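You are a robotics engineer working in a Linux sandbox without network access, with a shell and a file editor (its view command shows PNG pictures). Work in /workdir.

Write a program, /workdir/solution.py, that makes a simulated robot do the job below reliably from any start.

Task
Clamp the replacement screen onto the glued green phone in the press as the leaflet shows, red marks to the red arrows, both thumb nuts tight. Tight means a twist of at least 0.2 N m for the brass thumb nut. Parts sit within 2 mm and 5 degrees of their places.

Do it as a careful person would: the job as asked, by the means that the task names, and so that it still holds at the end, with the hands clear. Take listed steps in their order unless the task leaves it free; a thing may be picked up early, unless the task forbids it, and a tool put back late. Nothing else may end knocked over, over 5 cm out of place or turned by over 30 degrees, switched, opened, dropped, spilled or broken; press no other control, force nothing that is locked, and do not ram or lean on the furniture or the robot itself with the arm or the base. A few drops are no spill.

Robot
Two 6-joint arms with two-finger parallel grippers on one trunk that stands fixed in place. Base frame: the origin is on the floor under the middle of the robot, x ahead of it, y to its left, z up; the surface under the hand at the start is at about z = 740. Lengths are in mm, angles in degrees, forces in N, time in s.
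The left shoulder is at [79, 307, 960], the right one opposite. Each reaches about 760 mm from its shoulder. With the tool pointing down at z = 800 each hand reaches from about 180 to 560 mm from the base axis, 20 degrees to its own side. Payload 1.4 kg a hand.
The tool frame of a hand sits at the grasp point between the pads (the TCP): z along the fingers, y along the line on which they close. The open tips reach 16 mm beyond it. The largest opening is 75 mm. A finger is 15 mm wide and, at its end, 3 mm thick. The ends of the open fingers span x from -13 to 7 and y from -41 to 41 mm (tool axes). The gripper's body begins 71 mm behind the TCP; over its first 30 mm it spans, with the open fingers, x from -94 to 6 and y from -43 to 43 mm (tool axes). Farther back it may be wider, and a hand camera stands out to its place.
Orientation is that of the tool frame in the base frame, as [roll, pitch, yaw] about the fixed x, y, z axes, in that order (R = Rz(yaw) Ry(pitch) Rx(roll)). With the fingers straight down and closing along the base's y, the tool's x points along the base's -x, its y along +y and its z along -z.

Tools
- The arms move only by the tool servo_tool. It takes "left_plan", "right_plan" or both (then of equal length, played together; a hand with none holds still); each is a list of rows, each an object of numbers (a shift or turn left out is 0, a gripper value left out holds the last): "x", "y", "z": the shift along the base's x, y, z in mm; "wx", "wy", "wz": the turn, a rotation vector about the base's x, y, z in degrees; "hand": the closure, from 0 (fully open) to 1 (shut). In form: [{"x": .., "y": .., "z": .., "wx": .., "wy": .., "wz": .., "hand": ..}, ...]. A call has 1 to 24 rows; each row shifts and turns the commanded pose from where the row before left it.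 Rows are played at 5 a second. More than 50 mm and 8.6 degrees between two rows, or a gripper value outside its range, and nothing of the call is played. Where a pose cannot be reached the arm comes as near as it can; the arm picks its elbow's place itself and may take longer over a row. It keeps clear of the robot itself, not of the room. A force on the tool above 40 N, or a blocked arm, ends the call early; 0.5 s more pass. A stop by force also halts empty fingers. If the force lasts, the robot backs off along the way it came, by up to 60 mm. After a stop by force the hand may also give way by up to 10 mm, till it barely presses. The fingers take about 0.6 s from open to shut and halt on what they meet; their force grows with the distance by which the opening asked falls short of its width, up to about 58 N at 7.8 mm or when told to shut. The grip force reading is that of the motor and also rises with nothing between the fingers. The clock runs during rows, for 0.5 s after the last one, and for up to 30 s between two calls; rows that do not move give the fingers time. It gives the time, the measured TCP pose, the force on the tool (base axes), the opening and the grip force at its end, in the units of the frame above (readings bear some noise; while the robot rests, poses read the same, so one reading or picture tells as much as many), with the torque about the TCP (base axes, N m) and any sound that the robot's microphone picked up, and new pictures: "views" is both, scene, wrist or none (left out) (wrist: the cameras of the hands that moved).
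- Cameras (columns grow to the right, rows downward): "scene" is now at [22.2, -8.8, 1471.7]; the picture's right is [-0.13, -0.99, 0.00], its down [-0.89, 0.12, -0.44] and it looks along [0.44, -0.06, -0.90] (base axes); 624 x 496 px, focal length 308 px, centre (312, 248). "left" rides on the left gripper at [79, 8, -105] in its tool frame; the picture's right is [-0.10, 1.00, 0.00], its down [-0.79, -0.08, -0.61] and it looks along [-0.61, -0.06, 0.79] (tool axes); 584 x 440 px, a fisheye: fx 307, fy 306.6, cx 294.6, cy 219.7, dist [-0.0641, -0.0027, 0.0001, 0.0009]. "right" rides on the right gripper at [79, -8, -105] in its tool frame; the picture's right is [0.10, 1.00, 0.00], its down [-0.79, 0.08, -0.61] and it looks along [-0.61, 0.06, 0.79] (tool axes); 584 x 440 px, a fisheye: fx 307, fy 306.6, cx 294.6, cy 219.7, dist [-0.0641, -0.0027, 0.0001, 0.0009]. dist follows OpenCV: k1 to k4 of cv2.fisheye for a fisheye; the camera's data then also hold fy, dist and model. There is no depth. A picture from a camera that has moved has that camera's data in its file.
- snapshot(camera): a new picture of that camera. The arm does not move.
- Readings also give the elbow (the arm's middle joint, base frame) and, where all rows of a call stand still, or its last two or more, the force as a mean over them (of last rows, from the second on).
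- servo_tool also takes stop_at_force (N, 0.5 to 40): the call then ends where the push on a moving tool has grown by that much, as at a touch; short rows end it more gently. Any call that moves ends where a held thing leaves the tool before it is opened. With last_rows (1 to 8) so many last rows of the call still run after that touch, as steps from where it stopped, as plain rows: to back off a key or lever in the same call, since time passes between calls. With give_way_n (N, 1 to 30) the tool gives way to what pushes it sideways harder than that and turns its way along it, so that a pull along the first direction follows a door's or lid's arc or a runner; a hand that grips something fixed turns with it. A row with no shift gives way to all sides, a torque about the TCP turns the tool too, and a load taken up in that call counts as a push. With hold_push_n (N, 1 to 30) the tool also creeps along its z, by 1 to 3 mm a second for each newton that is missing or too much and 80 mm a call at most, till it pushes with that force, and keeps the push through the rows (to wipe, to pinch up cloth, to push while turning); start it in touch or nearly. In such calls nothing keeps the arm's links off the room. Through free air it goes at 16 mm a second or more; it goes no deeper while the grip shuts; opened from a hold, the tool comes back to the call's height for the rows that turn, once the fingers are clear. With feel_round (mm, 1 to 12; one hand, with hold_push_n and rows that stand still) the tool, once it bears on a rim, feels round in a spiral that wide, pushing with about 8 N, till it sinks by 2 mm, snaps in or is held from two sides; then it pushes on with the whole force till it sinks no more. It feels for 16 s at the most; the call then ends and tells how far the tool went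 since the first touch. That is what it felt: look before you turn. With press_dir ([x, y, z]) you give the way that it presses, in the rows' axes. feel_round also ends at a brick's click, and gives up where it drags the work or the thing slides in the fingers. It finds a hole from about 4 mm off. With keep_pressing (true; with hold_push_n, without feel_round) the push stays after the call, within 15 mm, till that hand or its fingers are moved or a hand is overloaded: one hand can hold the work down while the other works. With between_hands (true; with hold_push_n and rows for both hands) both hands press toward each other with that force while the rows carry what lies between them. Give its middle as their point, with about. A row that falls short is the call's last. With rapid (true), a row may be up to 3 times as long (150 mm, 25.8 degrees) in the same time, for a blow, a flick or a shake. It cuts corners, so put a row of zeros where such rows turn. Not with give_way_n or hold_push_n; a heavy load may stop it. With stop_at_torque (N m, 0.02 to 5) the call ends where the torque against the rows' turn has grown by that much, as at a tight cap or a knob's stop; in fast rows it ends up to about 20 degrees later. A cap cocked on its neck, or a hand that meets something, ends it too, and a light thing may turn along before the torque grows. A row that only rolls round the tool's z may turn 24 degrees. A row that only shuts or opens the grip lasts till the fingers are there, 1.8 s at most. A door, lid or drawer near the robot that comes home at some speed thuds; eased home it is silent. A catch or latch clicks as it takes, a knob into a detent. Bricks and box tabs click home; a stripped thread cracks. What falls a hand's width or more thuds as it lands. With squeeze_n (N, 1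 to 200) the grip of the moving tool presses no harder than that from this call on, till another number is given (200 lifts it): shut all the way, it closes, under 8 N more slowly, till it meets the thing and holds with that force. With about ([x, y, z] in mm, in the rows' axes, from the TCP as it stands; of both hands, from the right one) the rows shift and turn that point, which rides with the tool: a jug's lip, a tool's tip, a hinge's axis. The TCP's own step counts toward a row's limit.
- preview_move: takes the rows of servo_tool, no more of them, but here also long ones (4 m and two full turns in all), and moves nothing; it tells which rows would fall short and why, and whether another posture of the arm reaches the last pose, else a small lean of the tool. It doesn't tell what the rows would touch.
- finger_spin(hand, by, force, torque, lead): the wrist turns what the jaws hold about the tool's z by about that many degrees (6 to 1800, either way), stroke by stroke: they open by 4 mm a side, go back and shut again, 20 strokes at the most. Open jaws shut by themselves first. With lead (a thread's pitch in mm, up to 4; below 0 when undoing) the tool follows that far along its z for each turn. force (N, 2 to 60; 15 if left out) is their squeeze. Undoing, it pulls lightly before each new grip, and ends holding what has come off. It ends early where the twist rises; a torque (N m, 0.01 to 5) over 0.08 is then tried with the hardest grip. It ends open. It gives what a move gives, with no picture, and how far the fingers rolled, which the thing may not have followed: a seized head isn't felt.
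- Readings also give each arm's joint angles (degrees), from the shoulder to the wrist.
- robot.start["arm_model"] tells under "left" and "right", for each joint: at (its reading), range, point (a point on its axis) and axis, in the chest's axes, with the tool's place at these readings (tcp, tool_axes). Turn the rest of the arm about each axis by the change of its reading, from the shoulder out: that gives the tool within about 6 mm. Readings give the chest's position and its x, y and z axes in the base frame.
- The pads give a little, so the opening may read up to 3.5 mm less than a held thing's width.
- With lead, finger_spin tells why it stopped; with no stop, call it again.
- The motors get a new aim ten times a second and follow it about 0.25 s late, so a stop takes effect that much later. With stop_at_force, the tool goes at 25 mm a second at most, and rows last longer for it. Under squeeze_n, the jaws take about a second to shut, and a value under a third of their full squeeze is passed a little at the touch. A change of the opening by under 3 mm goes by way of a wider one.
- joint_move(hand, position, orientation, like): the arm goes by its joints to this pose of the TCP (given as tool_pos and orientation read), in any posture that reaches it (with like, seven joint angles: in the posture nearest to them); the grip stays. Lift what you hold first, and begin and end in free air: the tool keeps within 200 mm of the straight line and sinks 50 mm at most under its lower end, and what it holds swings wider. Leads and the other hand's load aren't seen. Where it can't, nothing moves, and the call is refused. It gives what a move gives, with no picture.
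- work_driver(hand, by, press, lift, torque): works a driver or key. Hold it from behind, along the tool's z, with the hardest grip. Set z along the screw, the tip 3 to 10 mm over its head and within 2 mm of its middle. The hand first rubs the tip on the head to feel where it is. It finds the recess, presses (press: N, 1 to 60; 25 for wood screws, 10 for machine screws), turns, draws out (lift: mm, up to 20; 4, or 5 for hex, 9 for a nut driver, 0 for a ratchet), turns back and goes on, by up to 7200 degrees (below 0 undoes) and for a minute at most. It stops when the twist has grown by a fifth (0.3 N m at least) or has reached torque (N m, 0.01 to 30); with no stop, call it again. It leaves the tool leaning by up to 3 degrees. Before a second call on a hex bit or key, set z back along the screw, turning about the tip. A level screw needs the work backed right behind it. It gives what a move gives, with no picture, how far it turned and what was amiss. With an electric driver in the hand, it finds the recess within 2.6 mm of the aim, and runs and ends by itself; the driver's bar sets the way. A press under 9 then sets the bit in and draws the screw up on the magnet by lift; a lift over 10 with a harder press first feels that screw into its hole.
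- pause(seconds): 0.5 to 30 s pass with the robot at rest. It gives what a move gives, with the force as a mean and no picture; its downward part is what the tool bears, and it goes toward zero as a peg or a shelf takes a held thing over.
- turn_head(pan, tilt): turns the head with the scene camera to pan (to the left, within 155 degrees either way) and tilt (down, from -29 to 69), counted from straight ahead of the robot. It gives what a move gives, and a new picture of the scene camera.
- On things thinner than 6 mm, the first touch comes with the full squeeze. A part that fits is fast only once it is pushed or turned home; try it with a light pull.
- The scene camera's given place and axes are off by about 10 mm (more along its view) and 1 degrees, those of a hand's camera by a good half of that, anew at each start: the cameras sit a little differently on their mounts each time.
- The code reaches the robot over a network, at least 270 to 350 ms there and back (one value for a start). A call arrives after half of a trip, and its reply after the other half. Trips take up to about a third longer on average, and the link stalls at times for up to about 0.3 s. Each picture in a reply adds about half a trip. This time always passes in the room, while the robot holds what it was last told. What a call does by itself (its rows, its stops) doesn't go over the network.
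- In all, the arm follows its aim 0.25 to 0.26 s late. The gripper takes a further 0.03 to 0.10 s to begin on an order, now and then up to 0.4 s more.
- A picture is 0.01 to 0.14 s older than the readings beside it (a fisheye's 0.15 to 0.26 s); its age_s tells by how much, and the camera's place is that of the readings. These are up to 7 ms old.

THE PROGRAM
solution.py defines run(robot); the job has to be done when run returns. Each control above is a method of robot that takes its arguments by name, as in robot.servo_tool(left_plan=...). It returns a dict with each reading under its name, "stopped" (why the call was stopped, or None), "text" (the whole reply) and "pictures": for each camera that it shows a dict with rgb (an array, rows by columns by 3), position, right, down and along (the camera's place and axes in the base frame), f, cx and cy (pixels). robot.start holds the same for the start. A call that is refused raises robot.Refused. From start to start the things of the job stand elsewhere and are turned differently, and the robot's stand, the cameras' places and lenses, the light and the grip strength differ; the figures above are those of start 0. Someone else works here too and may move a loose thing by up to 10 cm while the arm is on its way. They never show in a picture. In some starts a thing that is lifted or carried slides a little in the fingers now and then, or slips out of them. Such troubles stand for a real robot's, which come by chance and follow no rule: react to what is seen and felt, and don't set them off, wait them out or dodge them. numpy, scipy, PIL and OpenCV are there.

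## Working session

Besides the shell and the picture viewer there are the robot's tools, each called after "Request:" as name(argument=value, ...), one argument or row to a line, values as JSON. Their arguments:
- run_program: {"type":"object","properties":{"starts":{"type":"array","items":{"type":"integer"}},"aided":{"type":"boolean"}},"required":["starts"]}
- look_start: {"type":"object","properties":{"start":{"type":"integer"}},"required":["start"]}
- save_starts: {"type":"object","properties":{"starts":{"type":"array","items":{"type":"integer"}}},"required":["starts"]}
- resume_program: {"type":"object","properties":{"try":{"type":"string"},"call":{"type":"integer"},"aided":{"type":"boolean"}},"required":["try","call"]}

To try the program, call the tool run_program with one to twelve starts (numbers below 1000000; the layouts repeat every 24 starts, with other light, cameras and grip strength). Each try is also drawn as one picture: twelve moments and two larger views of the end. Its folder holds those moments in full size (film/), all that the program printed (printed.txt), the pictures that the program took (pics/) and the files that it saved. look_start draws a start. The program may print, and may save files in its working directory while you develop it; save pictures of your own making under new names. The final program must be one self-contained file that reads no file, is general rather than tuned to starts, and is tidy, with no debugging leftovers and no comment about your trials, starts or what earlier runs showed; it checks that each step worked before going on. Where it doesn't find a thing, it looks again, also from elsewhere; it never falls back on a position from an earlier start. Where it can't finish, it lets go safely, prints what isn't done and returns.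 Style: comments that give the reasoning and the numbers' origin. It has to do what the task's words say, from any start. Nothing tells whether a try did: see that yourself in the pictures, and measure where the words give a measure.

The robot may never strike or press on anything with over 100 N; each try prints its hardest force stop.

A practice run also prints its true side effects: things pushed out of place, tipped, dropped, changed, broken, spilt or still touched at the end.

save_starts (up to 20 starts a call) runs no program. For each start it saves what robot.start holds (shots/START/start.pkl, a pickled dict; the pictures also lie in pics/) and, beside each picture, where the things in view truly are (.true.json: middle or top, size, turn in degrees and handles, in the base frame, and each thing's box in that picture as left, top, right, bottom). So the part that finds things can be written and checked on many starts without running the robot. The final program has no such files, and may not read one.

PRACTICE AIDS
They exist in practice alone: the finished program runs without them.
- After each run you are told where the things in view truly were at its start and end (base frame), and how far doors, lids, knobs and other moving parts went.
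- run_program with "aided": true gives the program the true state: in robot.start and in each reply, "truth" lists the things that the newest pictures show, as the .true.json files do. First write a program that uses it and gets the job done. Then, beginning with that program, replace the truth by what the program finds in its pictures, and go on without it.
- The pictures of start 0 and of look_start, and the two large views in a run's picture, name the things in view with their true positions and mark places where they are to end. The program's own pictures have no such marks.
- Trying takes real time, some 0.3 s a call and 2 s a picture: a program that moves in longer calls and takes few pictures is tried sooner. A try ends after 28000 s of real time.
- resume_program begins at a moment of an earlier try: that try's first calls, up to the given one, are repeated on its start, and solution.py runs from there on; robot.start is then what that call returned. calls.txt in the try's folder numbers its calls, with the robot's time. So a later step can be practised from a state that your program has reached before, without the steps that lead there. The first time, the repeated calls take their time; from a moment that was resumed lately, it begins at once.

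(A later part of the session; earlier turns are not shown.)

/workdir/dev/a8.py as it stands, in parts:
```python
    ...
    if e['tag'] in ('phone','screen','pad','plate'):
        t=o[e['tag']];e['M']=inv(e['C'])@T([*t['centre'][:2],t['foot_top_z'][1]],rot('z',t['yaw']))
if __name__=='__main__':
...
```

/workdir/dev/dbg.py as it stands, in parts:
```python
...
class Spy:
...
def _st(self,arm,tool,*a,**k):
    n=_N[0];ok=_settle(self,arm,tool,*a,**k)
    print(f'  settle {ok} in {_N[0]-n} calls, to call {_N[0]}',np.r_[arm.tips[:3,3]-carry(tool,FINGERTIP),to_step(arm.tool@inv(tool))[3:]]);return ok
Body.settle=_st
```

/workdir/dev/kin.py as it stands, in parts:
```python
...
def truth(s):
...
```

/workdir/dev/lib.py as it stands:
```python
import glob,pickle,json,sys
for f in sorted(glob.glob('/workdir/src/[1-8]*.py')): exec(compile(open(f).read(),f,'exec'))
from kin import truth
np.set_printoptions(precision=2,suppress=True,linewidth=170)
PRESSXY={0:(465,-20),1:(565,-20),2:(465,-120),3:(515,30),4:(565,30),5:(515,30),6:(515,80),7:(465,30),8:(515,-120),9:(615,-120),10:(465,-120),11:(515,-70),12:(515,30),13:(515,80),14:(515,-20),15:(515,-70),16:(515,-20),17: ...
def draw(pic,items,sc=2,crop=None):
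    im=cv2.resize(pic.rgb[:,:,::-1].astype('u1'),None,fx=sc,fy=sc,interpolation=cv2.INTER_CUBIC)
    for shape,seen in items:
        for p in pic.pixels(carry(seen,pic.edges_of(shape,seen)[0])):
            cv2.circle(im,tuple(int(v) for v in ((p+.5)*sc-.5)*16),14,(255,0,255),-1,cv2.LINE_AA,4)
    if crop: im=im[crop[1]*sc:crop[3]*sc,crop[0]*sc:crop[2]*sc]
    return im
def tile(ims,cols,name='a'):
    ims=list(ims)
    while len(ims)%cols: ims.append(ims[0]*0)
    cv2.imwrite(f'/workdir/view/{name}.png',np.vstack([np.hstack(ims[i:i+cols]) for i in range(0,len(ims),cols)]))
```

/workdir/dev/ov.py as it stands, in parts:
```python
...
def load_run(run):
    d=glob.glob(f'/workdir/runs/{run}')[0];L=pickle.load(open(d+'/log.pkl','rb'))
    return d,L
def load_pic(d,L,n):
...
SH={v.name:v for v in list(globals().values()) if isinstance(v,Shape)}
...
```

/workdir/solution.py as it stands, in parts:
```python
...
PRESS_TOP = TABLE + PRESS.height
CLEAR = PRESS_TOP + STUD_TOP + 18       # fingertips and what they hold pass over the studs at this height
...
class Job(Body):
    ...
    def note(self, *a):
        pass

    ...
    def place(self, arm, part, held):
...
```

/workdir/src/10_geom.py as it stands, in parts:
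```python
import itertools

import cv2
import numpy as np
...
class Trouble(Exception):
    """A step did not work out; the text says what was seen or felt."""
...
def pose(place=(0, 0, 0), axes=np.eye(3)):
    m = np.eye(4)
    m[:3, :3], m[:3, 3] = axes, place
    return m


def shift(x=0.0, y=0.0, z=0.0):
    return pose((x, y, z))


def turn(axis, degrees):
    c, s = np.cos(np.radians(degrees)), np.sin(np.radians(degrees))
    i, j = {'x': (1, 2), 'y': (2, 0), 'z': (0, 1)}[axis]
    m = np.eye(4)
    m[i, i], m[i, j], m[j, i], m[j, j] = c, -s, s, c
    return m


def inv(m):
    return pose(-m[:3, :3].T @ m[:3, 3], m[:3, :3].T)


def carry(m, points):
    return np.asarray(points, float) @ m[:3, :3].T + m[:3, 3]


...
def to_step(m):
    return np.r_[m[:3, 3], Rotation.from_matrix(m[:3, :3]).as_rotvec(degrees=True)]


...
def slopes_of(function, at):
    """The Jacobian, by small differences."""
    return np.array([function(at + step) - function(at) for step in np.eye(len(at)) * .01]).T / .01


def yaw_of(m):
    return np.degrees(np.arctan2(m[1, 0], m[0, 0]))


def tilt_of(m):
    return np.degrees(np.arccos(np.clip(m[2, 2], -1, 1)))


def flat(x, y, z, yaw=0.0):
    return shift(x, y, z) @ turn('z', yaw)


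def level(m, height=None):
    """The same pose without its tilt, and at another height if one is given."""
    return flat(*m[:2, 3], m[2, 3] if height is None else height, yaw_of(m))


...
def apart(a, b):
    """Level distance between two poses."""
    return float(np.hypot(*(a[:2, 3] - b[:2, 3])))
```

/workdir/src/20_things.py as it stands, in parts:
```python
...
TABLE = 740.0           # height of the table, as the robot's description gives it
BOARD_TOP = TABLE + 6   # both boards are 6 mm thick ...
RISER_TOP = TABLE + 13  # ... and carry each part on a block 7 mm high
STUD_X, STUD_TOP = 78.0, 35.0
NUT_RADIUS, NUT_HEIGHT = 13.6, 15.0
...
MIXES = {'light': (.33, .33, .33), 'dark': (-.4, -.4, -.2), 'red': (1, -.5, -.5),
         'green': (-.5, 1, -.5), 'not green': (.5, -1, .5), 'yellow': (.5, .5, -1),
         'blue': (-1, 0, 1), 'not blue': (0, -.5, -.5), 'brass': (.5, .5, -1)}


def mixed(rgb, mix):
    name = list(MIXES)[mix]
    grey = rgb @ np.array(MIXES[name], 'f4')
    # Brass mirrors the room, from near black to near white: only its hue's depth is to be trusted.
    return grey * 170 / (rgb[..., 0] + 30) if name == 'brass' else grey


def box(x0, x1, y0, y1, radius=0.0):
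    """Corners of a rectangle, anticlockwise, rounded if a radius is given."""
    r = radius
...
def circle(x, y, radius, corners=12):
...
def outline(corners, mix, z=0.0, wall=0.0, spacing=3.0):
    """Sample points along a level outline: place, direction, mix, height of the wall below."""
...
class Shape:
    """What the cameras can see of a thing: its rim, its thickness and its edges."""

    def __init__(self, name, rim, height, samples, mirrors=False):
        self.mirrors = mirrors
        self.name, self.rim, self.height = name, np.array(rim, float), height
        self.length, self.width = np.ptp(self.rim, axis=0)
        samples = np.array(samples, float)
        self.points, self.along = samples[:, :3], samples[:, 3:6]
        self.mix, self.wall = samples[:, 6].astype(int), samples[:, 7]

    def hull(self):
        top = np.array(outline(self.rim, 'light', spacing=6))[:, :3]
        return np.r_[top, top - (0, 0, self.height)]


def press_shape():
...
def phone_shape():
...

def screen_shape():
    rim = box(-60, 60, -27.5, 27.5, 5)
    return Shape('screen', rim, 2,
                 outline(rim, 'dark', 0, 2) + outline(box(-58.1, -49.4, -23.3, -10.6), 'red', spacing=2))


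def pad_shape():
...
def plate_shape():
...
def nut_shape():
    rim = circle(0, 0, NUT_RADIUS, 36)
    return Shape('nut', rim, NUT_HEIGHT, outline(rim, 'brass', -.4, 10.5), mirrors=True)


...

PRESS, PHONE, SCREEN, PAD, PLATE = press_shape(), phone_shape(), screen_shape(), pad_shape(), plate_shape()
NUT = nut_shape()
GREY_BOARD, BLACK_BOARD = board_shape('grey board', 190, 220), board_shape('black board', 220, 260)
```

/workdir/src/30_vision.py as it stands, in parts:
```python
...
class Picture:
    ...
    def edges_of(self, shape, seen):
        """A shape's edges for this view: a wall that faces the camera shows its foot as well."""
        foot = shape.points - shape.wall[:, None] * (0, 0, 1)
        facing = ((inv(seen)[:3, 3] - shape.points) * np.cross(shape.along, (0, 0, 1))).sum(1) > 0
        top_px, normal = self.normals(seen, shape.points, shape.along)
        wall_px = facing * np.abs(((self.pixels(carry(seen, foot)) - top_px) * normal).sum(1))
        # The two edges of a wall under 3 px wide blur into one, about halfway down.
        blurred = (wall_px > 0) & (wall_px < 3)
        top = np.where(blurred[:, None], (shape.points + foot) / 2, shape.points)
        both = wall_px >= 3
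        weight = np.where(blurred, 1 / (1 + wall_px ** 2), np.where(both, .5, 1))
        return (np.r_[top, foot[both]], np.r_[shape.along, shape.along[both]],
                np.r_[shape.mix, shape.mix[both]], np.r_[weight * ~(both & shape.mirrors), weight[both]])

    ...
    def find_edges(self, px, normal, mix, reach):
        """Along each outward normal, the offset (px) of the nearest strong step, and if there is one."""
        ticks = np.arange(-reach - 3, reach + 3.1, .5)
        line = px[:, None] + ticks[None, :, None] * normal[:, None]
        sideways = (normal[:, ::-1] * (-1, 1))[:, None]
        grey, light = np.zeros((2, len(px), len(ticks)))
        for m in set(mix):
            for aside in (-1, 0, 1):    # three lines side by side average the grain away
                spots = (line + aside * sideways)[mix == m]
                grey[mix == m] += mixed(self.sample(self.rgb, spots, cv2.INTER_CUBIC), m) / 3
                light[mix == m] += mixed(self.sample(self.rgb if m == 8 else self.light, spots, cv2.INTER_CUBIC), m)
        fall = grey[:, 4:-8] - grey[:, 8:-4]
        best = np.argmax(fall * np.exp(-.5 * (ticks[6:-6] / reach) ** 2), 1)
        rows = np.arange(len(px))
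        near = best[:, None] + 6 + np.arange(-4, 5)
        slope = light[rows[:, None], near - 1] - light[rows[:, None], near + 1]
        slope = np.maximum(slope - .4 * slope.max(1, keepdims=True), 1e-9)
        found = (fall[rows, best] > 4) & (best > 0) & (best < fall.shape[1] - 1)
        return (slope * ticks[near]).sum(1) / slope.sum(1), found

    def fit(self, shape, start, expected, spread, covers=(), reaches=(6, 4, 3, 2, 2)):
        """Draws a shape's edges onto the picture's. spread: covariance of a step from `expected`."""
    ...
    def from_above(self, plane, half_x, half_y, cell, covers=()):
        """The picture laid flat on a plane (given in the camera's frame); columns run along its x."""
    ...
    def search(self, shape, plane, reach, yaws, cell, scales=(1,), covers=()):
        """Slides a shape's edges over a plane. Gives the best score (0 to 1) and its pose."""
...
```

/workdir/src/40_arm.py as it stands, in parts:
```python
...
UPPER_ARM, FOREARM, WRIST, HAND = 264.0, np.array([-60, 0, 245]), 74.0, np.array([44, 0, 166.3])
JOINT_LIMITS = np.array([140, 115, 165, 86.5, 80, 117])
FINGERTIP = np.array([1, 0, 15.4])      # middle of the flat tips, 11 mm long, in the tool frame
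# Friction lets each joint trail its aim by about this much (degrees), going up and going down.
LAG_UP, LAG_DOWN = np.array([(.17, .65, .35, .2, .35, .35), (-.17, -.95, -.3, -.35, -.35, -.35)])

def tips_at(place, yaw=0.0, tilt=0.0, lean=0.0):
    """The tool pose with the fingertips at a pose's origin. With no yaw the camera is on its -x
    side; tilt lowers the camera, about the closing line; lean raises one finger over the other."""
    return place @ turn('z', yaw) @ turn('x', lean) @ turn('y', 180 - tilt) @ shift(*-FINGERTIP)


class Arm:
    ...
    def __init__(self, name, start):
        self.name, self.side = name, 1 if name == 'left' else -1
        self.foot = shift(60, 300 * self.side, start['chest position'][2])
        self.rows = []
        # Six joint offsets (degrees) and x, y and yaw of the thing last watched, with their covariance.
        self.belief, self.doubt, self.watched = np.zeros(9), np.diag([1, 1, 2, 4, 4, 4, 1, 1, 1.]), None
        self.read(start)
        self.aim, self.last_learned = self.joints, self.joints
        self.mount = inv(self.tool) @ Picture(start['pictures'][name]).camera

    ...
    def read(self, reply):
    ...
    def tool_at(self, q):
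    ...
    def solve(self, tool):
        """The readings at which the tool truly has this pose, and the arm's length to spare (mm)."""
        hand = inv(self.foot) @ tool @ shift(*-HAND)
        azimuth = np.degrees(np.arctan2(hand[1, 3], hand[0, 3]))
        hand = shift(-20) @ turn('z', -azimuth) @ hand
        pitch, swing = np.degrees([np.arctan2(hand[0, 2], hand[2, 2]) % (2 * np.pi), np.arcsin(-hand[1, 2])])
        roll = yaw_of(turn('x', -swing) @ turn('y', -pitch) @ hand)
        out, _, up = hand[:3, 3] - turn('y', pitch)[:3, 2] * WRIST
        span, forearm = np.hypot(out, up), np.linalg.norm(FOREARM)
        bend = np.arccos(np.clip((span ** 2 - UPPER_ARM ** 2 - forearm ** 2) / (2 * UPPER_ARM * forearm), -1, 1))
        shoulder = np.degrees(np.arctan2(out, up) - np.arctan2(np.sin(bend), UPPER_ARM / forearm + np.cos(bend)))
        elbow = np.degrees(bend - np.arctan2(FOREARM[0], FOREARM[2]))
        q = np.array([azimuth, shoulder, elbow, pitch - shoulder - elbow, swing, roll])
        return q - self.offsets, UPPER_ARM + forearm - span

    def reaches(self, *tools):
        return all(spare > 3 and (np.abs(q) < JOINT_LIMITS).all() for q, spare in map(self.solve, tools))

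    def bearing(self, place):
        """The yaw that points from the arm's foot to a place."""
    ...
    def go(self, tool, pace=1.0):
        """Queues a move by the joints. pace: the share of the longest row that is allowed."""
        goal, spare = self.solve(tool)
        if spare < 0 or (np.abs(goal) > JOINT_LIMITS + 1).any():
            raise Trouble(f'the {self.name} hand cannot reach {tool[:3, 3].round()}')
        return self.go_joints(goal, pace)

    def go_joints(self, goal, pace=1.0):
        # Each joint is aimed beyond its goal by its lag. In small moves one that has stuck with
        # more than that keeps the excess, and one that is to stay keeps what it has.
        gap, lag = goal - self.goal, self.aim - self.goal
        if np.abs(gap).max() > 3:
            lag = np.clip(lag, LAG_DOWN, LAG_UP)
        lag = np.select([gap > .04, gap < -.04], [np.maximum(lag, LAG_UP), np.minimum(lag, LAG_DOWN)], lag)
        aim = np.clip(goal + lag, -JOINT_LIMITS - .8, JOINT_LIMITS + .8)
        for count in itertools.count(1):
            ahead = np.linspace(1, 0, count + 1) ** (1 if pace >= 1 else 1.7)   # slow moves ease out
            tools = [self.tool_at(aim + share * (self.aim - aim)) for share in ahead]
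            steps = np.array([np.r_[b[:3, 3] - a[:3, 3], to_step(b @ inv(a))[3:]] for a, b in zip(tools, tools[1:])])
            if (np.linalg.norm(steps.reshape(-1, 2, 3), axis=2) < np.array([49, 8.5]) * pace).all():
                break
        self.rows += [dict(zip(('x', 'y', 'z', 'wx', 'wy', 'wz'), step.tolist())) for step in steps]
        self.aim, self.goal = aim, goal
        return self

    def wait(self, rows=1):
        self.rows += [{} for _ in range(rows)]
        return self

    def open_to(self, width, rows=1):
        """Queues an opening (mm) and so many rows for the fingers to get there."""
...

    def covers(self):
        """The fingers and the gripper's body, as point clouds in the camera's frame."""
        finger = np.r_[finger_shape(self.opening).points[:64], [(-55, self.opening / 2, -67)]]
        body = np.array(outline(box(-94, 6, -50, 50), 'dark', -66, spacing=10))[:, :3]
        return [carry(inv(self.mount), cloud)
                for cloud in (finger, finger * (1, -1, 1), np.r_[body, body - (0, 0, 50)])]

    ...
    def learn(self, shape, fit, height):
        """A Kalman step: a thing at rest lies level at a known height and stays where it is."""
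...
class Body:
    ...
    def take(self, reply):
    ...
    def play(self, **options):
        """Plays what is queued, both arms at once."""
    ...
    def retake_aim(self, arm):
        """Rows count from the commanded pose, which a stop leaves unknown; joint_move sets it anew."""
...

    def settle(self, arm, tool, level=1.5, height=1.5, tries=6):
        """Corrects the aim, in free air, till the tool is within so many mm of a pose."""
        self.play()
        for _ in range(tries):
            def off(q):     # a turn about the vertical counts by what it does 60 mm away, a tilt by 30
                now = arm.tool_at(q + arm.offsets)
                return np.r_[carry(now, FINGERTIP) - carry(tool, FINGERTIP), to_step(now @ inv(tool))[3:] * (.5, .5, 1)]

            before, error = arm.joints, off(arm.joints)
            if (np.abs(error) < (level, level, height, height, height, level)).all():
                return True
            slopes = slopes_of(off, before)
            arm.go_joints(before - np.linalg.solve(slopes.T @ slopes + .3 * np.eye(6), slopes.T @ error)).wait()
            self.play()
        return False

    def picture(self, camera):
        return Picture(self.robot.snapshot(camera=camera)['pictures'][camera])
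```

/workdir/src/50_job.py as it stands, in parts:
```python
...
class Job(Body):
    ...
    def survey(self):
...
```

View /workdir/view/a.png

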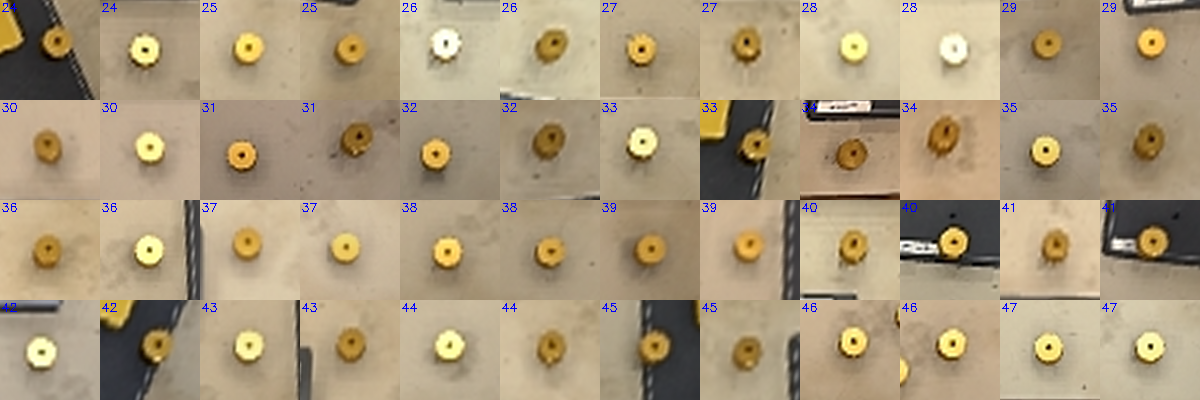

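```bash
cd /workdir && cat > dev/a18.py <<'EOF'
import sys;sys.path.insert(0,'dev')
from lib import *
ALL=pickle.load(open('dev/surveys.pkl','rb'))
def brass_spots(self,plane,reach,covers=()):
    cell=1.5
    image,visible=self.from_above(plane,*reach,cell,covers)
    image=cv2.GaussianBlur(image,(0,0),2/cell)
    layers=np.dstack([(image[...,1]-image[...,2])*200/(image[...,0]+30),image[...,:2].min(2)*.6])
    def at(d): return np.roll(layers,np.round(d/cell).astype(int),(0,1))
    steps=[np.clip(at(8*d)-at(21*d),0,40).sum(2) for d in circle(0,0,1)]
    score=np.sort(steps,0)[:3].mean(0)*visible
    peaks=np.argwhere((score==cv2.dilate(score,np.ones((19,19))))&(score>4))
    return sorted([(score[r,c],plane@shift(*(np.array([c,r])*cell-reach))) for r,c in peaks],key=lambda p:-p[0])
for s in range(24,48):
    r=pickle.load(open(glob.glob(f'runs/01[67]_start{s}/survey.pkl')[0],'rb'));p=Picture(r['pictures']['scene']);T=truth(s-24);P=ALL[s]
    off=P['pad'][:2,3]-T['pad']['centre'][:2]
    cov=[carry(inv(p.camera)@P[k],sh.hull()) for k,sh in (('phone',PHONE),('pad',PAD))]
    out=[]
    for sc,seen in brass_spots(p,inv(p.camera)@shift(500,0,753),(320,700),cov)[:5]:
        w=(p.camera@seen)[:2,3]-off;d=min(np.hypot(*(w-n['centre'][:2])) for n in T['nut'])
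        out.append('%3d %s'%(sc,'ok(%d)'%d if d<25 else str(w.round())))
    print(s,' | '.join(out))
EOF
python3 dev/a18.py
```

```text
24  68 ok(4) |  45 ok(6) |  41 [740. 590.] |  36 [734. 644.] |  28 [ 808. -142.]
25  69 ok(2) |  42 ok(1) |  35 [410. 642.] |  30 [805. 224.] |  26 [817. 264.]
26  44 [744. 512.] |  41 [419. 656.] |  40 [ 414. -668.] |  40 ok(5) |  40 ok(2)
27  55 ok(7) |  39 ok(7) |  39 [783. 596.] |  31 [782. 612.] |  29 [ 391. -663.]
28  63 ok(4) |  36 [399. 626.] |  34 [734. 184.] |  32 [ 426. -653.] |  31 [729. 160.]
29  69 ok(8) |  43 ok(3) |  31 [788. 584.] |  31 [783. 644.] |  30 [415. 641.]
30  77 ok(1) |  40 ok(1) |  40 ok(1) |  40 ok(0) |  40 ok(1)
31  66 ok(8) |  40 ok(12) |  40 ok(13) |  40 ok(14) |  40 ok(11)
32  70 ok(14) |  40 ok(5) |  40 ok(4) |  40 ok(6) |  40 ok(7)
33  59 ok(8) |  40 ok(5) |  38 [ 406. -638.] |  31 [448. 668.] |  24 [ 373. -608.]
34  40 ok(5) |  40 ok(4) |  40 ok(5) |  40 ok(3) |  40 ok(5)
35  80 ok(5) |  80 ok(4) |  80 ok(5) |  39 ok(4) |  37 [ 411. -656.]
36  64 ok(2) |  39 ok(6) |  37 [762. 612.] |  33 [801. 242.] |  32 [407. 654.]
37  56 ok(3) |  40 ok(1) |  40 ok(2) |  40 ok(4) |  40 ok(5)
38  76 ok(4) |  43 ok(2) |  34 [772. 618.] |  30 [747. 264.] |  29 [402. 654.]
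39  51 ok(1) |  40 ok(2) |  40 ok(0) |  40 ok(1) |  40 ok(2)
40  80 ok(9) |  80 ok(7) |  80 ok(6) |  40 ok(5) |  40 ok(6)
41  77 ok(9) |  42 [789. 421.] |  40 ok(5) |  40 ok(5) |  37 [ 399. -633.]
42  56 ok(9) |  42 ok(4) |  26 [396. 683.] |  25 [ 480. -667.] |  24 [ 408. -672.]
43  65 ok(0) |  40 ok(3) |  40 ok(3) |  40 ok(4) |  40 ok(5)
44  67 ok(2) |  44 [777. 602.] |  40 ok(1) |  32 [777. 644.] |  31 [402. 633.]
45  59 ok(6) |  43 [764. 564.] |  38 [ 413. -636.] |  38 ok(7) |  28 [392. 639.]
46  77 ok(3) |  77 ok(7) |  37 [773. 526.] |  31 [ 401. -647.] |  30 [766.  -6.]
47  70 ok(0) |  64 ok(1) |  35 [816.  31.] |  35 [ 413. -648.] |  32 [404. 640.]
```

```bash
cd /workdir && cat > dev/a20.py <<'EOF'
import sys;sys.path.insert(0,'dev')
from ov import *
ims=[]
for run in ('010_start0','010_start7'):
  d,L=load_run(run)
  for name,B,y in (('screen',GREY_BOARD,50),('plate',BLACK_BOARD,84)):
    e=[e for e in L if e['shape']==name]
    if not e: continue
    e=e[0];p=load_pic(d,L,e['n']);g=e['seen']@shift(0,-y,-7-SH[name].height)
    f=p.fit(B,g,g,np.diag([25,25,1,.3,.3,4.]),reaches=(10,7,5,3,2));print(to_step(inv(g)@f.seen),f.share)
    im,_=p.from_above(f.seen@shift(z=7),115,135,.6);im=np.ascontiguousarray((255*(np.clip(im,0,255)/255)**.6)[:,:,::-1].astype('u1'))
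    for x in range(-100,101,20):
        for yy in range(-120,121,20): cv2.circle(im,(int((x+115)/.6),int((yy+135)/.6)),2 if x==yy==0 else 1,(0,0,255),-1)
    ims.append(im)
tile(ims,3)
EOF
python3 dev/a20.py
```

```text
[-2.13 -0.35 -0.47  0.46 -0.66  0.04] 0.8061801020893887
[ 0.39  0.11  0.25 -0.01 -0.46  0.09] 0.9357798165137615
[-5.1   0.82  3.92 -0.6   0.86 -0.34] 0.6902808335918243
```

View /workdir/view/a.png

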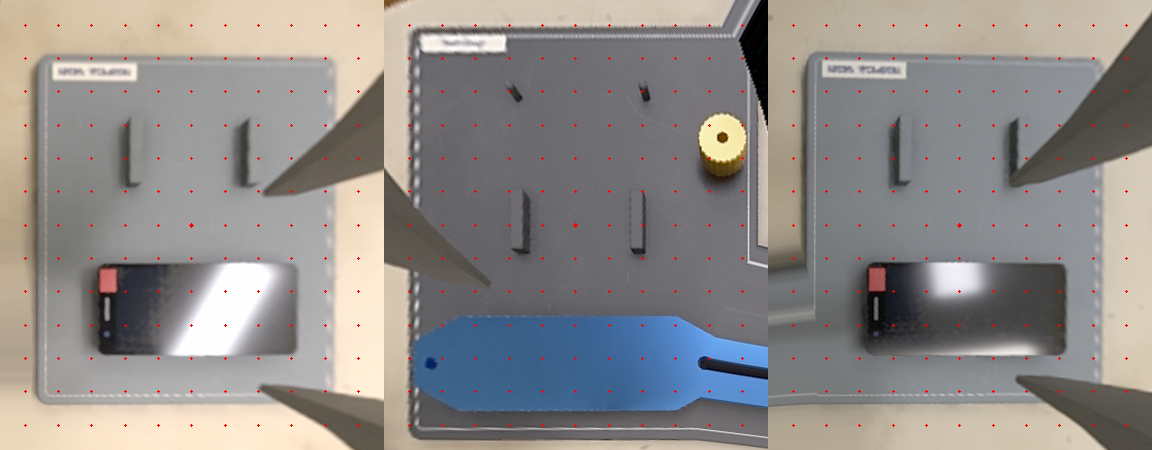

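```bash
cd /workdir && cp -r src src_v1 && python3 - <<'EOF'
import re
def sub(f,a,b):
    s=open(f).read();assert a in s,(f,a);open(f,'w').write(s.replace(a,b))
f='src/10_geom.py'
sub(f,'import itertools\n','import itertools\nfrom collections import namedtuple\n')
open(f,'a').write('''
def hull_of(*clouds):
    """The area, seen from above, that some point clouds span."""
    return cv2.convexHull(np.vstack(clouds)[:, :2].astype('f4'))


def outside(area, place):
    """How far a pose lies outside an area; below 0 within it."""
    return -cv2.pointPolygonTest(area, place[:2, 3].tolist(), True)

''')
f='src/20_things.py'
sub(f,"RISER_TOP = TABLE + 13  # ... and carry each part on a block 7 mm high\n","RIB_TOP = TABLE + 13    # ... and carry each part on two ribs, 7 mm high and 6 wide\nPRESS_TOP = TABLE + 15\nRIB_X = 35.0\n")
sub(f,'''    name = list(MIXES)[mix]
    grey = rgb @ np.array(MIXES[name], 'f4')
    # Brass mirrors the room, from near black to near white: only its hue's depth is to be trusted.
    return grey * 170 / (rgb[..., 0] + 30) if name == 'brass' else grey
''','''    grey = rgb @ np.array(list(MIXES.values())[mix], 'f4')
    # Brass mirrors the room, from near black to near white: only its hue's depth is to be trusted.
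    return grey * 170 / (rgb[..., 0] + 30) if mix == BRASS else grey
''')
sub(f,"'brass': (.5, .5, -1)}\n","'brass': (.5, .5, -1)}\nBRASS = list(MIXES).index('brass')\n")
sub(f,'''    def __init__(self, name, rim, height, samples, mirrors=False):
        self.mirrors = mirrors
''','''    def __init__(self, name, rim, height, samples):
''')
sub(f,'''    def hull(self):
        top = np.array(outline(self.rim, 'light', spacing=6))[:, :3]
        return np.r_[top, top - (0, 0, self.height)]
''','''    def at(self, place):
        """The thing's body, as a point cloud, when it has that pose."""
        top = np.array(outline(self.rim, 'light', spacing=6))[:, :3]
        return carry(place, np.r_[top, top - (0, 0, self.height)])
''')
sub(f,'''def screen_shape():
    rim = box(-60, 60, -27.5, 27.5, 5)
    return Shape('screen', rim, 2,
                 outline(rim, 'dark', 0, 2) + outline(box(-58.1, -49.4, -23.3, -10.6), 'red', spacing=2))
''','''def screen_shapes():
    """The whole screen, and only its red mark, slit and lens, which show on any background."""
    rim = box(-60, 60, -27.5, 27.5, 5)
    marks = (outline(box(-58.1, -49.45, -23.4, -10.7), 'red', spacing=1.5)
             + outline(box(-55, -53.35, -6.4, 6.4), 'light', spacing=1.5)
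             + outline(circle(-54.15, 14.75, 1.3), 'light'))
    return Shape('screen', rim, 2, outline(rim, 'dark', 0, 2) + marks), Shape("screen's mark", rim, 2, marks)
''')
sub(f,", mirrors=True)",")")
sub(f,'''PRESS, PHONE, SCREEN, PAD, PLATE = press_shape(), phone_shape(), screen_shape(), pad_shape(), plate_shape()
NUT = nut_shape()
''','''PRESS, PHONE, PAD, PLATE, NUT = press_shape(), phone_shape(), pad_shape(), plate_shape(), nut_shape()
SCREEN, SCREEN_MARKS = screen_shapes()
''')
f='src/30_vision.py'
sub(f,"self.rgb if m == 8 else self.light","self.rgb if m == BRASS else self.light")
sub(f,"        return (np.r_[top, foot[both]]","        mirrored = both & (shape.mix == BRASS)      # nothing sure parts a brass wall from its top\n        return (np.r_[top, foot[both]]")
sub(f,"weight * ~(both & shape.mirrors)","weight * ~mirrored")
s=open(f).read().rstrip('\n')+'''

    def nut_spots(self, plane, reach, covers=()):
        """Scores and poses of nut-sized discs that are yellower or brighter than all around them."""
        cell = 1.5
        image, visible = self.from_above(plane, *reach, cell, covers)
        red, green, blue = cv2.split(cv2.GaussianBlur(image, (0, 0), 2 / cell))
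        looks = np.dstack([np.maximum(green - blue, 0) * 200 / (red + 30), np.minimum(red, green) * .6])

        def shifted(by):
            return np.roll(looks, np.round(by / cell).astype(int), (0, 1))

        steps = [np.maximum(shifted(8 * way) - shifted(21 * way), 0).sum(2) for way in circle(0, 0, 1)]
        scores = np.sort(steps, 0)[:3].mean(0) * visible * (red >= blue)
        peaks = np.argwhere((scores == cv2.dilate(scores, np.ones((25, 25)))) & (scores > 20))
        return sorted([(scores[tuple(peak)], plane @ shift(*(peak[::-1] * cell - reach))) for peak in peaks],
                      key=lambda spot: -spot[0])

'''
open(f,'w').write(s)

f='src/40_arm.py'
sub(f,'''def tips_at(place, yaw=0.0, tilt=0.0, lean=0.0):
    """The tool pose with the fingertips at a pose's origin. With no yaw the camera is on its -x
    side; tilt lowers the camera, about the closing line; lean raises one finger over the other."""
    return place @ turn('z', yaw) @ turn('x', lean) @ turn('y', 180 - tilt) @ shift(*-FINGERTIP)
''','''def pinch(place, depth, yaw, tilt=0.0, lean=0.0):
    """The tool pose in which the fingertips' lowest corner is `depth` under a pose's origin. With no
    yaw the camera is on its -x side; tilt lowers the camera; lean raises one finger over the other."""
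    middle = place @ shift(z=5.5 * np.sin(np.radians(tilt)) - depth)
    return middle @ turn('z', yaw) @ turn('x', lean) @ turn('y', 180 - tilt) @ shift(*-FINGERTIP)


def over(tool, height):
    return shift(z=height) @ tool


def aloft(tool):
    """A tool pose, raised so that the fingers and what they hold clear the studs."""
    return over(tool, max(0, CLEAR - carry(tool, FINGERTIP)[2]))
''')
sub(f,"# Friction lets each","CLEAR = PRESS_TOP + STUD_TOP + 26       # a nut just set on stands 7 mm over its stud; the arm sags by 10\n# Friction lets each")
sub(f,"        self.rows = []\n        # Six","        self.rows = []\n        self.load, self.held = None, None       # the shape in the fingers, and its pose in the tool frame\n        # Six")
sub(f,"        bend = np.arccos(np.clip((span ** 2 - UPPER_ARM ** 2 - forearm ** 2) / (2 * UPPER_ARM * forearm), -1, 1))\n",
"        # The elbow is never quite straightened: what is too far is only pointed at.\n        bend = np.arccos(np.clip((span ** 2 - UPPER_ARM ** 2 - forearm ** 2) / (2 * UPPER_ARM * forearm), -1, .988))\n")
sub(f,'''    def reaches(self, *tools):
        return all(spare > 3 and (np.abs(q) < JOINT_LIMITS).all() for q, spare in map(self.solve, tools))
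''','''    def reaches(self, *tools, margin=4):
        """Whether the hand gets to all these poses and over them, with so many mm of arm to spare."""
        postures = map(self.solve, [*tools, *map(aloft, tools)])
        return all(spare > margin and (np.abs(q) < JOINT_LIMITS).all() for q, spare in postures)
''')
sub(f,'''        if spare < 0 or (np.abs(goal) > JOINT_LIMITS + 1).any():
            raise Trouble(f'the {self.name} hand cannot reach {tool[:3, 3].round()}')
        return self.go_joints(goal, pace)
''','''        if spare < -15 or (np.abs(goal) > JOINT_LIMITS + 6).any():
            raise Trouble(f'the {self.name} hand cannot reach {tool[:3, 3].round()}')
        return self.go_joints(np.clip(goal, -JOINT_LIMITS, JOINT_LIMITS), pace)

    def rise(self):
        """Straight up, gently at first."""
        tool = self.tool_at(self.goal + self.offsets)
        if carry(tool, FINGERTIP)[2] < CLEAR - 14:
            self.go(over(tool, 12), .2)
        return self.go(aloft(tool))

    def travel(self, tool):
        """Up, across and down to a pose."""
        self.rise().go(aloft(tool), .99)
        return self.go(tool, .3) if carry(tool, FINGERTIP)[2] < CLEAR else self
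''')
sub(f,'''    def covers(self):
        """The fingers and the gripper's body, as point clouds in the camera's frame."""
''','''    def grips(self, width):
        """Whether shut fingers have halted on a thing that wide; the pads give by up to 3.5 mm."""
        return width - 3.5 < self.opening < width + 3

    def covers(self):
        """The fingers and the gripper's body, as point clouds in the camera's frame."""
''')
s=open(f).read();a=s.index('    def settle');b=s.index('    def picture')
s=s[:a]+'''    def settle(self, arm, tool, sideways=1.5, height=1.5, tries=6):
        """Corrects the aim, in free air, till the fingertips are within so many mm of a pose's."""
        def off(q):     # a turn about the vertical counts by what it does 60 mm away, a tilt by 20
            now = arm.tool_at(q + arm.offsets)
            return np.r_[carry(now, FINGERTIP) - carry(tool, FINGERTIP), to_step(now @ inv(tool))[3:] * (.35, .35, 1)]

        self.play()
        for _ in range(tries):
            error = off(arm.joints)
            good = np.abs(error) < (sideways, sideways, height, height, height, sideways)
            if good.all():
                return
            slopes = slopes_of(off, arm.joints)
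            if good[2:5].all() and np.abs(error).max() < 3.5:
                # The large joints stick and slip by millimetres, so the last bit is left to the wrist.
                slopes[:, :3], slopes[2:5] = 0, 0
            step = np.linalg.solve(slopes.T @ slopes + .1 * np.eye(6), slopes.T @ error)
            arm.go_joints(arm.joints - step).wait()
            self.play()

'''+s[b:]
open(f,'w').write(s)
EOF
cat > src/50_job.py <<'EOF'
# ---------------------------------------------------------------- finding and handling things

# Per part: the board it waits on and how far up that board (mm); its top over the press's when in
# place; how far it slides down brackets or studs; how far the fingertips reach down its side; the
# height over its place at which it is let go; the squeeze (N). The fingertips reach below the thin
# screen and have to stay over the phone's rim, so the screen is let go a little higher.
Part = namedtuple('Part', 'board row top guide depth gap squeeze')
PARTS = {PHONE: Part(GREY_BOARD, -46, 7, 4, 5.5, .5, 30),
         SCREEN: Part(GREY_BOARD, 50, 7.5, 0, 3.3, 3.8, 20),
         PAD: Part(BLACK_BOARD, -4, 13.5, 0, 4.6, 1.5, 20),
         PLATE: Part(BLACK_BOARD, 84, 21.5, STUD_TOP - 13.5, 6.3, 1, 40)}
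NUT_DEPTH = 8.0                         # of the fingertips, down a nut's knurled head, 10.5 mm high
FREE = (10, 10, 10, 4, 4, 4)            # how far (mm, degrees) a fit may stray when nothing is known,
LYING = (10, 10, .3, .4, .4, 4)         # when the thing's plane is known,
GRIPPED = (6, .15, 6, 3, 8, .5)         # and when it sits between the pads


class Bench(Body):
    """Knows where things are, and picks them up and sets them down."""

    def __init__(self, robot):
        super().__init__(robot)
        self.places = {}                # the last known pose of the press, the boards and the parts
        self.nuts = []                  # the poses of the nuts that lie loose
        self.stack = {}                 # the parts in the press, with their poses in its frame
        self.on_stud = []               # the arms whose stud has its nut
        self.scene_error = np.eye(4)    # what the hands' cameras say about the scene camera

    def park(self, *arms):
        """Beside the boards, where the scene camera sees past the arms."""
        for arm in arms:
            spot = shift(250, 470 * arm.side, 880)
            arm.rise().go(pinch(spot, 0, arm.bearing(spot))).wait()

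    def stud(self, arm):
        """The top of the stud on an arm's side."""
        studs = [self.places[PRESS] @ shift(x, 0, STUD_TOP) for x in (-STUD_X, STUD_X)]
        return shift(*max(studs, key=lambda stud: stud[1, 3] * arm.side)[:3, 3])

    def arm_for(self, place):
        return min(self.arms, key=lambda arm: apart(arm.foot, place))

    def ground(self, place):
        """The height of the table, or of the board that covers it there."""
        boards = [hull_of(board.at(self.places[board])) for board in (GREY_BOARD, BLACK_BOARD)]
        return BOARD_TOP if min(outside(board, place) for board in boards) < 4 else TABLE

    def survey(self):
        """Finds all that lies loose with the scene camera, from other head poses if need be."""
        self.park(*self.arms)
        self.play()
        for pan, tilt in ((0, 58), (-15, 50), (15, 66)):
            picture = Picture(self.take(self.robot.turn_head(pan=pan, tilt=tilt))['pictures']['scene'])
            missing = self.find_things(picture, self.scene_error @ picture.camera)
            if not missing:
                return
        raise Trouble(f'the {missing.name} is nowhere to be seen')

    def find_things(self, picture, camera):
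        """Notes the places of the things in a scene picture; gives the first that isn't there."""
        def find(shape, middle, height, reach, least):
            plane = inv(camera) @ shift(*middle[:2, 3], height)
            _, seen = picture.search(shape, plane, reach, np.arange(-180, 180, 5), 2.5)
            score, seen = picture.search(shape, seen, (8, 8), np.arange(-3, 4), 1.5, (.97, .985, 1, 1.015, 1.03))
            seen[:3, 3] *= (height - camera[2, 3]) / (camera[2, :3] @ seen[:3, 3])
            where = level(camera @ seen)
            if shape not in (PRESS, PHONE, SCREEN) and where[1, 0] > 0:     # both ends are alike
                where = where @ turn('z', 180)
            if score > least:
                self.places[shape] = where
            return score > least

        if not find(PRESS, shift(500), PRESS_TOP, (280, 400), .25):
            return PRESS
        loose = [shape for shape in PARTS if shape not in self.stack]
        for shape in loose:
            board = PARTS[shape].board
            if not find(shape, shift(500), RIB_TOP + shape.height, (280, 600), .25):
                return shape
            if not find(board, self.places.get(board, self.places[shape]), BOARD_TOP, (130, 130), .4):
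                return board
        covers = [shape.at(inv(camera) @ self.places[shape]) for shape in loose]
        covers += [NUT.at(inv(camera) @ self.stud(arm)) for arm in self.on_stud]
        spots = [camera @ seen for _, seen in picture.nut_spots(inv(camera) @ shift(500, 0, TABLE + 13), (320, 600), covers)]
        spots = [spot for spot in spots if apart(self.arm_for(spot).foot, spot) < 740 and abs(spot[1, 3]) < 580]
        self.nuts = [level(spot, self.ground(spot) + NUT_HEIGHT) for spot in spots[:2 - len(self.on_stud)]]
        return NUT if len(self.nuts) + len(self.on_stud) < 2 else None

    def look(self, arm):
        """Plays what is queued and takes the hand's picture, once the arm has come to rest."""
        if arm.rows:
            arm.wait()
        self.play()
        return self.picture(arm.name)

    def see(self, arm, picture, shape, guess, reach=6, stray=FREE, covers=()):
        """Fits a thing that lies within `reach` mm of the guess in a hand's picture."""
        covers = arm.covers() + [carry(inv(arm.camera), cloud) for cloud in covers]
        expected, wide = inv(arm.camera) @ guess, reach > 10
        yaws = (0,) if shape is NUT else np.arange(-12, 13, 3) if wide else (-3, -1.5, 0, 1.5, 3)
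        scales = (.92, .96, 1, 1.04, 1.08) if wide and stray is FREE else (1,)
        score, start = picture.search(shape, expected, (reach, reach), yaws, 1.5 if wide else .8, scales, covers)
        fit = picture.fit(shape, start, expected if stray is GRIPPED else start, np.diag(np.square(stray)),
                          covers, (10, 7, 5, 4, 3, 2, 2) if wide else (5, 4, 3, 2, 2))
        self.note(arm, picture, shape, guess, fit, score)  #DEV
        if fit.share < .55 or fit.hits < .15 * len(shape.points):
            raise Trouble(f'the {shape.name} is not where it was expected')
        return fit

    def see_press(self, arm, picture, reach=6):
        press = self.places[PRESS]
        covers = [arm.load.at(arm.tool @ arm.held)] if arm.load else []
        if reach <= 10:
            covers += [shape.at(press @ seat) for shape, seat in self.stack.items()]
        fit = self.see(arm, picture, PRESS, press, reach, covers=covers)
        arm.learn(PRESS, fit, PRESS_TOP)
        self.places[PRESS] = level(arm.camera @ fit.seen, PRESS_TOP)
        return arm.camera @ fit.seen

    def see_part(self, arm, picture, shape, guess, reach):
        """The pose of a loose part. One that lies flat on its ribs also tells the arm its posture."""
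        fit = self.see(arm, picture, shape, guess, reach)
        where = arm.camera @ fit.seen
        if abs(where[2, 3] - shape.height - RIB_TOP) < 4 and tilt_of(where) < 3 and self.ground(where) == BOARD_TOP:
            arm.learn(shape, fit, RIB_TOP + shape.height)
            return level(arm.camera @ fit.seen)
        return level(where) if tilt_of(where) < 2 else where

    def see_nut(self, arm, picture, guess, reach):
        fit = self.see(arm, picture, NUT, guess, reach, LYING)
        return shift(*(arm.camera @ fit.seen)[:2, 3], guess[2, 3])

    def see_load(self, arm, picture):
        """Measures how the held thing sits in the fingers."""
        guess = arm.tool @ shift(y=-arm.held[1, 3]) @ arm.held
        arm.held = arm.mount @ self.see(arm, picture, arm.load, guess, 6, GRIPPED).seen

    def grasp(self, arm, tool, shape, where, squeeze):
        """Closes the fingers on a thing, from just above it, and lifts it."""
        self.settle(arm.go(tool, .15).wait(), tool, 2, .7 if shape is SCREEN else 1)
        arm.open_to(0, 3)
        self.play(squeeze_n=squeeze)
        if not arm.grips(shape.width):
            raise Trouble(f'the fingers shut to {arm.opening:.0f} mm, not on the {shape.name}')
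        # The closing pads draw the thing into line with them.
        twist = (yaw_of(arm.tool @ turn('z', 90)) - yaw_of(where)) % 180 - 90
        arm.load, arm.held = shape, inv(arm.tool) @ where @ turn('z', twist)
        arm.taken_from = arm.tool @ arm.held
        arm.rise()

    def let_go(self, arm):
        arm.open_to(45 if arm.load is NUT else 75, 3).rise()
        arm.load = None

    def grip_on(self, arm, shape, where, tilt):
        """A tool pose across a part's middle, camera to the arm's own side; None if out of reach."""
        options = itertools.product((0, 3, -3, 6, -6, 9, -9, 12, -12), (0, 1.5, -1.5, 3, -3))
        for twist, lean in sorted(options, key=lambda option: abs(option[0]) + 3 * abs(option[1])):
            tool = pinch(where, PARTS[shape].depth, 90 - 90 * arm.side + twist, tilt, lean)
            if arm.reaches(tool):
                return tool

    def reach_out(self, arm, depth, *places):
        """The least outward tilt with which a hand gets to all these places."""
        for tilt in range(0, 52, 3):
            if arm.reaches(*[pinch(place, depth, arm.bearing(place), tilt) for place in places], margin=10 - tilt / 7):
                return tilt
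        return np.inf

    def pick_nut(self, arm, nut, tilt):
        """Picks up a loose nut, with the tool tilted outward by at least that much."""
        where = nut
        arm.open_to(45)
        for above, reach in ((60, 45), (18, 8)):
            tilt = max(tilt, self.reach_out(arm, NUT_DEPTH, where))
            if tilt == np.inf:
                raise Trouble('a nut lies out of reach')
            tool = over(pinch(where, NUT_DEPTH, arm.bearing(where), tilt), above)
            arm.travel(tool) if reach > 10 else arm.go(tool, .5)
            where = self.see_nut(arm, self.look(arm), where, reach)
        self.grasp(arm, pinch(where, NUT_DEPTH, arm.bearing(where), tilt), NUT, where, 25)
        self.nuts = [other for other in self.nuts if other is not nut]

    def set_down(self, arm, place):
        """Lays the held thing on the table, a board or its ribs."""
        tool = place @ inv(arm.held)
        self.settle(arm.travel(over(tool, 12)).go(over(tool, .5), .1).wait(), over(tool, .5), 3, 1.5, 3)
        self.let_go(arm)
        self.play()

    def shelve_nut(self, nut):
        """Moves a nut that is in the way, or far out, to the free front of the black board."""
        board = self.places[BLACK_BOARD]
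        arm, others = self.arm_for(board), [other for other in self.nuts if other is not nut]
        spots = [shift(*carry(board, (x, y, NUT_HEIGHT))) for x, y in ((0, -85), (-80, -70), (80, -70))]
        spot = next(spot for spot in spots if all(apart(spot, other) > 50 for other in others))
        self.pick_nut(arm, nut, self.reach_out(arm, NUT_DEPTH, spot))
        self.set_down(arm, self.facing(arm, spot))
        self.nuts.append(spot)

    def facing(self, arm, place):
        """A pose for the held nut at a place, turned so that the tool points away from the arm's foot."""
        return place @ turn('z', arm.bearing(place) - yaw_of(inv(arm.held)) - 180)

    def clear_way(self, *clouds):
        """Takes the loose nuts out of the area that these point clouds span."""
        for nut in list(self.nuts):
            if self.ground(nut) == TABLE and outside(hull_of(*clouds), nut) < NUT_RADIUS + 12:
                self.shelve_nut(nut)

    def drag(self, moves):
        """Shifts what the hands grip, each by its own vector; the soft arms trail by centimetres."""
        starts, extra = {arm: arm.tool for arm in moves}, {arm: np.zeros(2) for arm in moves}
        count = int(max(np.linalg.norm(move) for move in moves.values()) / 8) + 1
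        shares = np.linspace(0, 1, count + 1)[1:]
        for _ in range(4):
            for share in shares:
                for arm, move in moves.items():
                    arm.go(shift(*(move * share + extra[arm])) @ starts[arm])
            for arm in moves:
                arm.wait()
            self.play()
            rest = {arm: move - (arm.tool - starts[arm])[:2, 3] for arm, move in moves.items()}
            if max(map(np.linalg.norm, rest.values())) < 4:
                break
            extra, shares = {arm: np.clip(extra[arm] + rest[arm], -35, 35) for arm in moves}, (1,)
        for arm in moves:       # unloaded first, or the hands would jump when they open
            arm.slacken().wait(2).open_to(45, 3).rise()
        self.play()

EOF
cat > src/60_steps.py <<'EOF'
# ---------------------------------------------------------------- the job

class Job(Bench):
    def begin(self):
        """Finds the things, and tunes both hands' cameras on their fingers and on the press."""
        self.survey()
        for arm in self.arms:
            pictures = Picture(self.robot.start['pictures'][arm.name]), self.picture(arm.name)
            arm.mount = inv(max(map(arm.find_mount, pictures), key=lambda fit: fit.hits).seen)
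        from_scene = self.places[PRESS]
        self.look_at_studs(55, 85)
        error = shift(*(self.places[PRESS] - from_scene)[:2, 3])
        self.scene_error = error @ self.scene_error
        self.places.update({shape: error @ place for shape, place in self.places.items() if shape is not PRESS})
        self.nuts = [error @ nut for nut in self.nuts]
        self.home = self.places[PRESS]

    # -------- the press is drawn to where both arms can work on it, and pushed back at the end

    def on_stud_pose(self, arm, depth, *others):
        stud = self.stud(arm)
        tilt = self.reach_out(arm, depth, stud, *others) + 3
        if tilt == np.inf:
            raise Trouble('the press stands out of reach')
        # Upright hands stay parallel, since their bodies would meet beyond the studs.
        return pinch(stud, depth, arm.bearing(stud) * min(1, tilt / 30), tilt)

    def look_at_studs(self, above, reach, goal=None):
        """Both hands look at the press from over their studs. Gives each hand's idea of its pose."""
        for arm in self.arms:
            ends = [] if goal is None else [goal @ inv(self.places[PRESS]) @ self.stud(arm)]
            arm.open_to(45).travel(self.on_stud_pose(arm, -above, *ends))
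        views = {arm: level(self.see_press(arm, self.look(arm), reach), PRESS_TOP) for arm in self.arms}
        self.places[PRESS] = level(sum(views.values()) / 2)
        return views

    def slide_press(self, goal):
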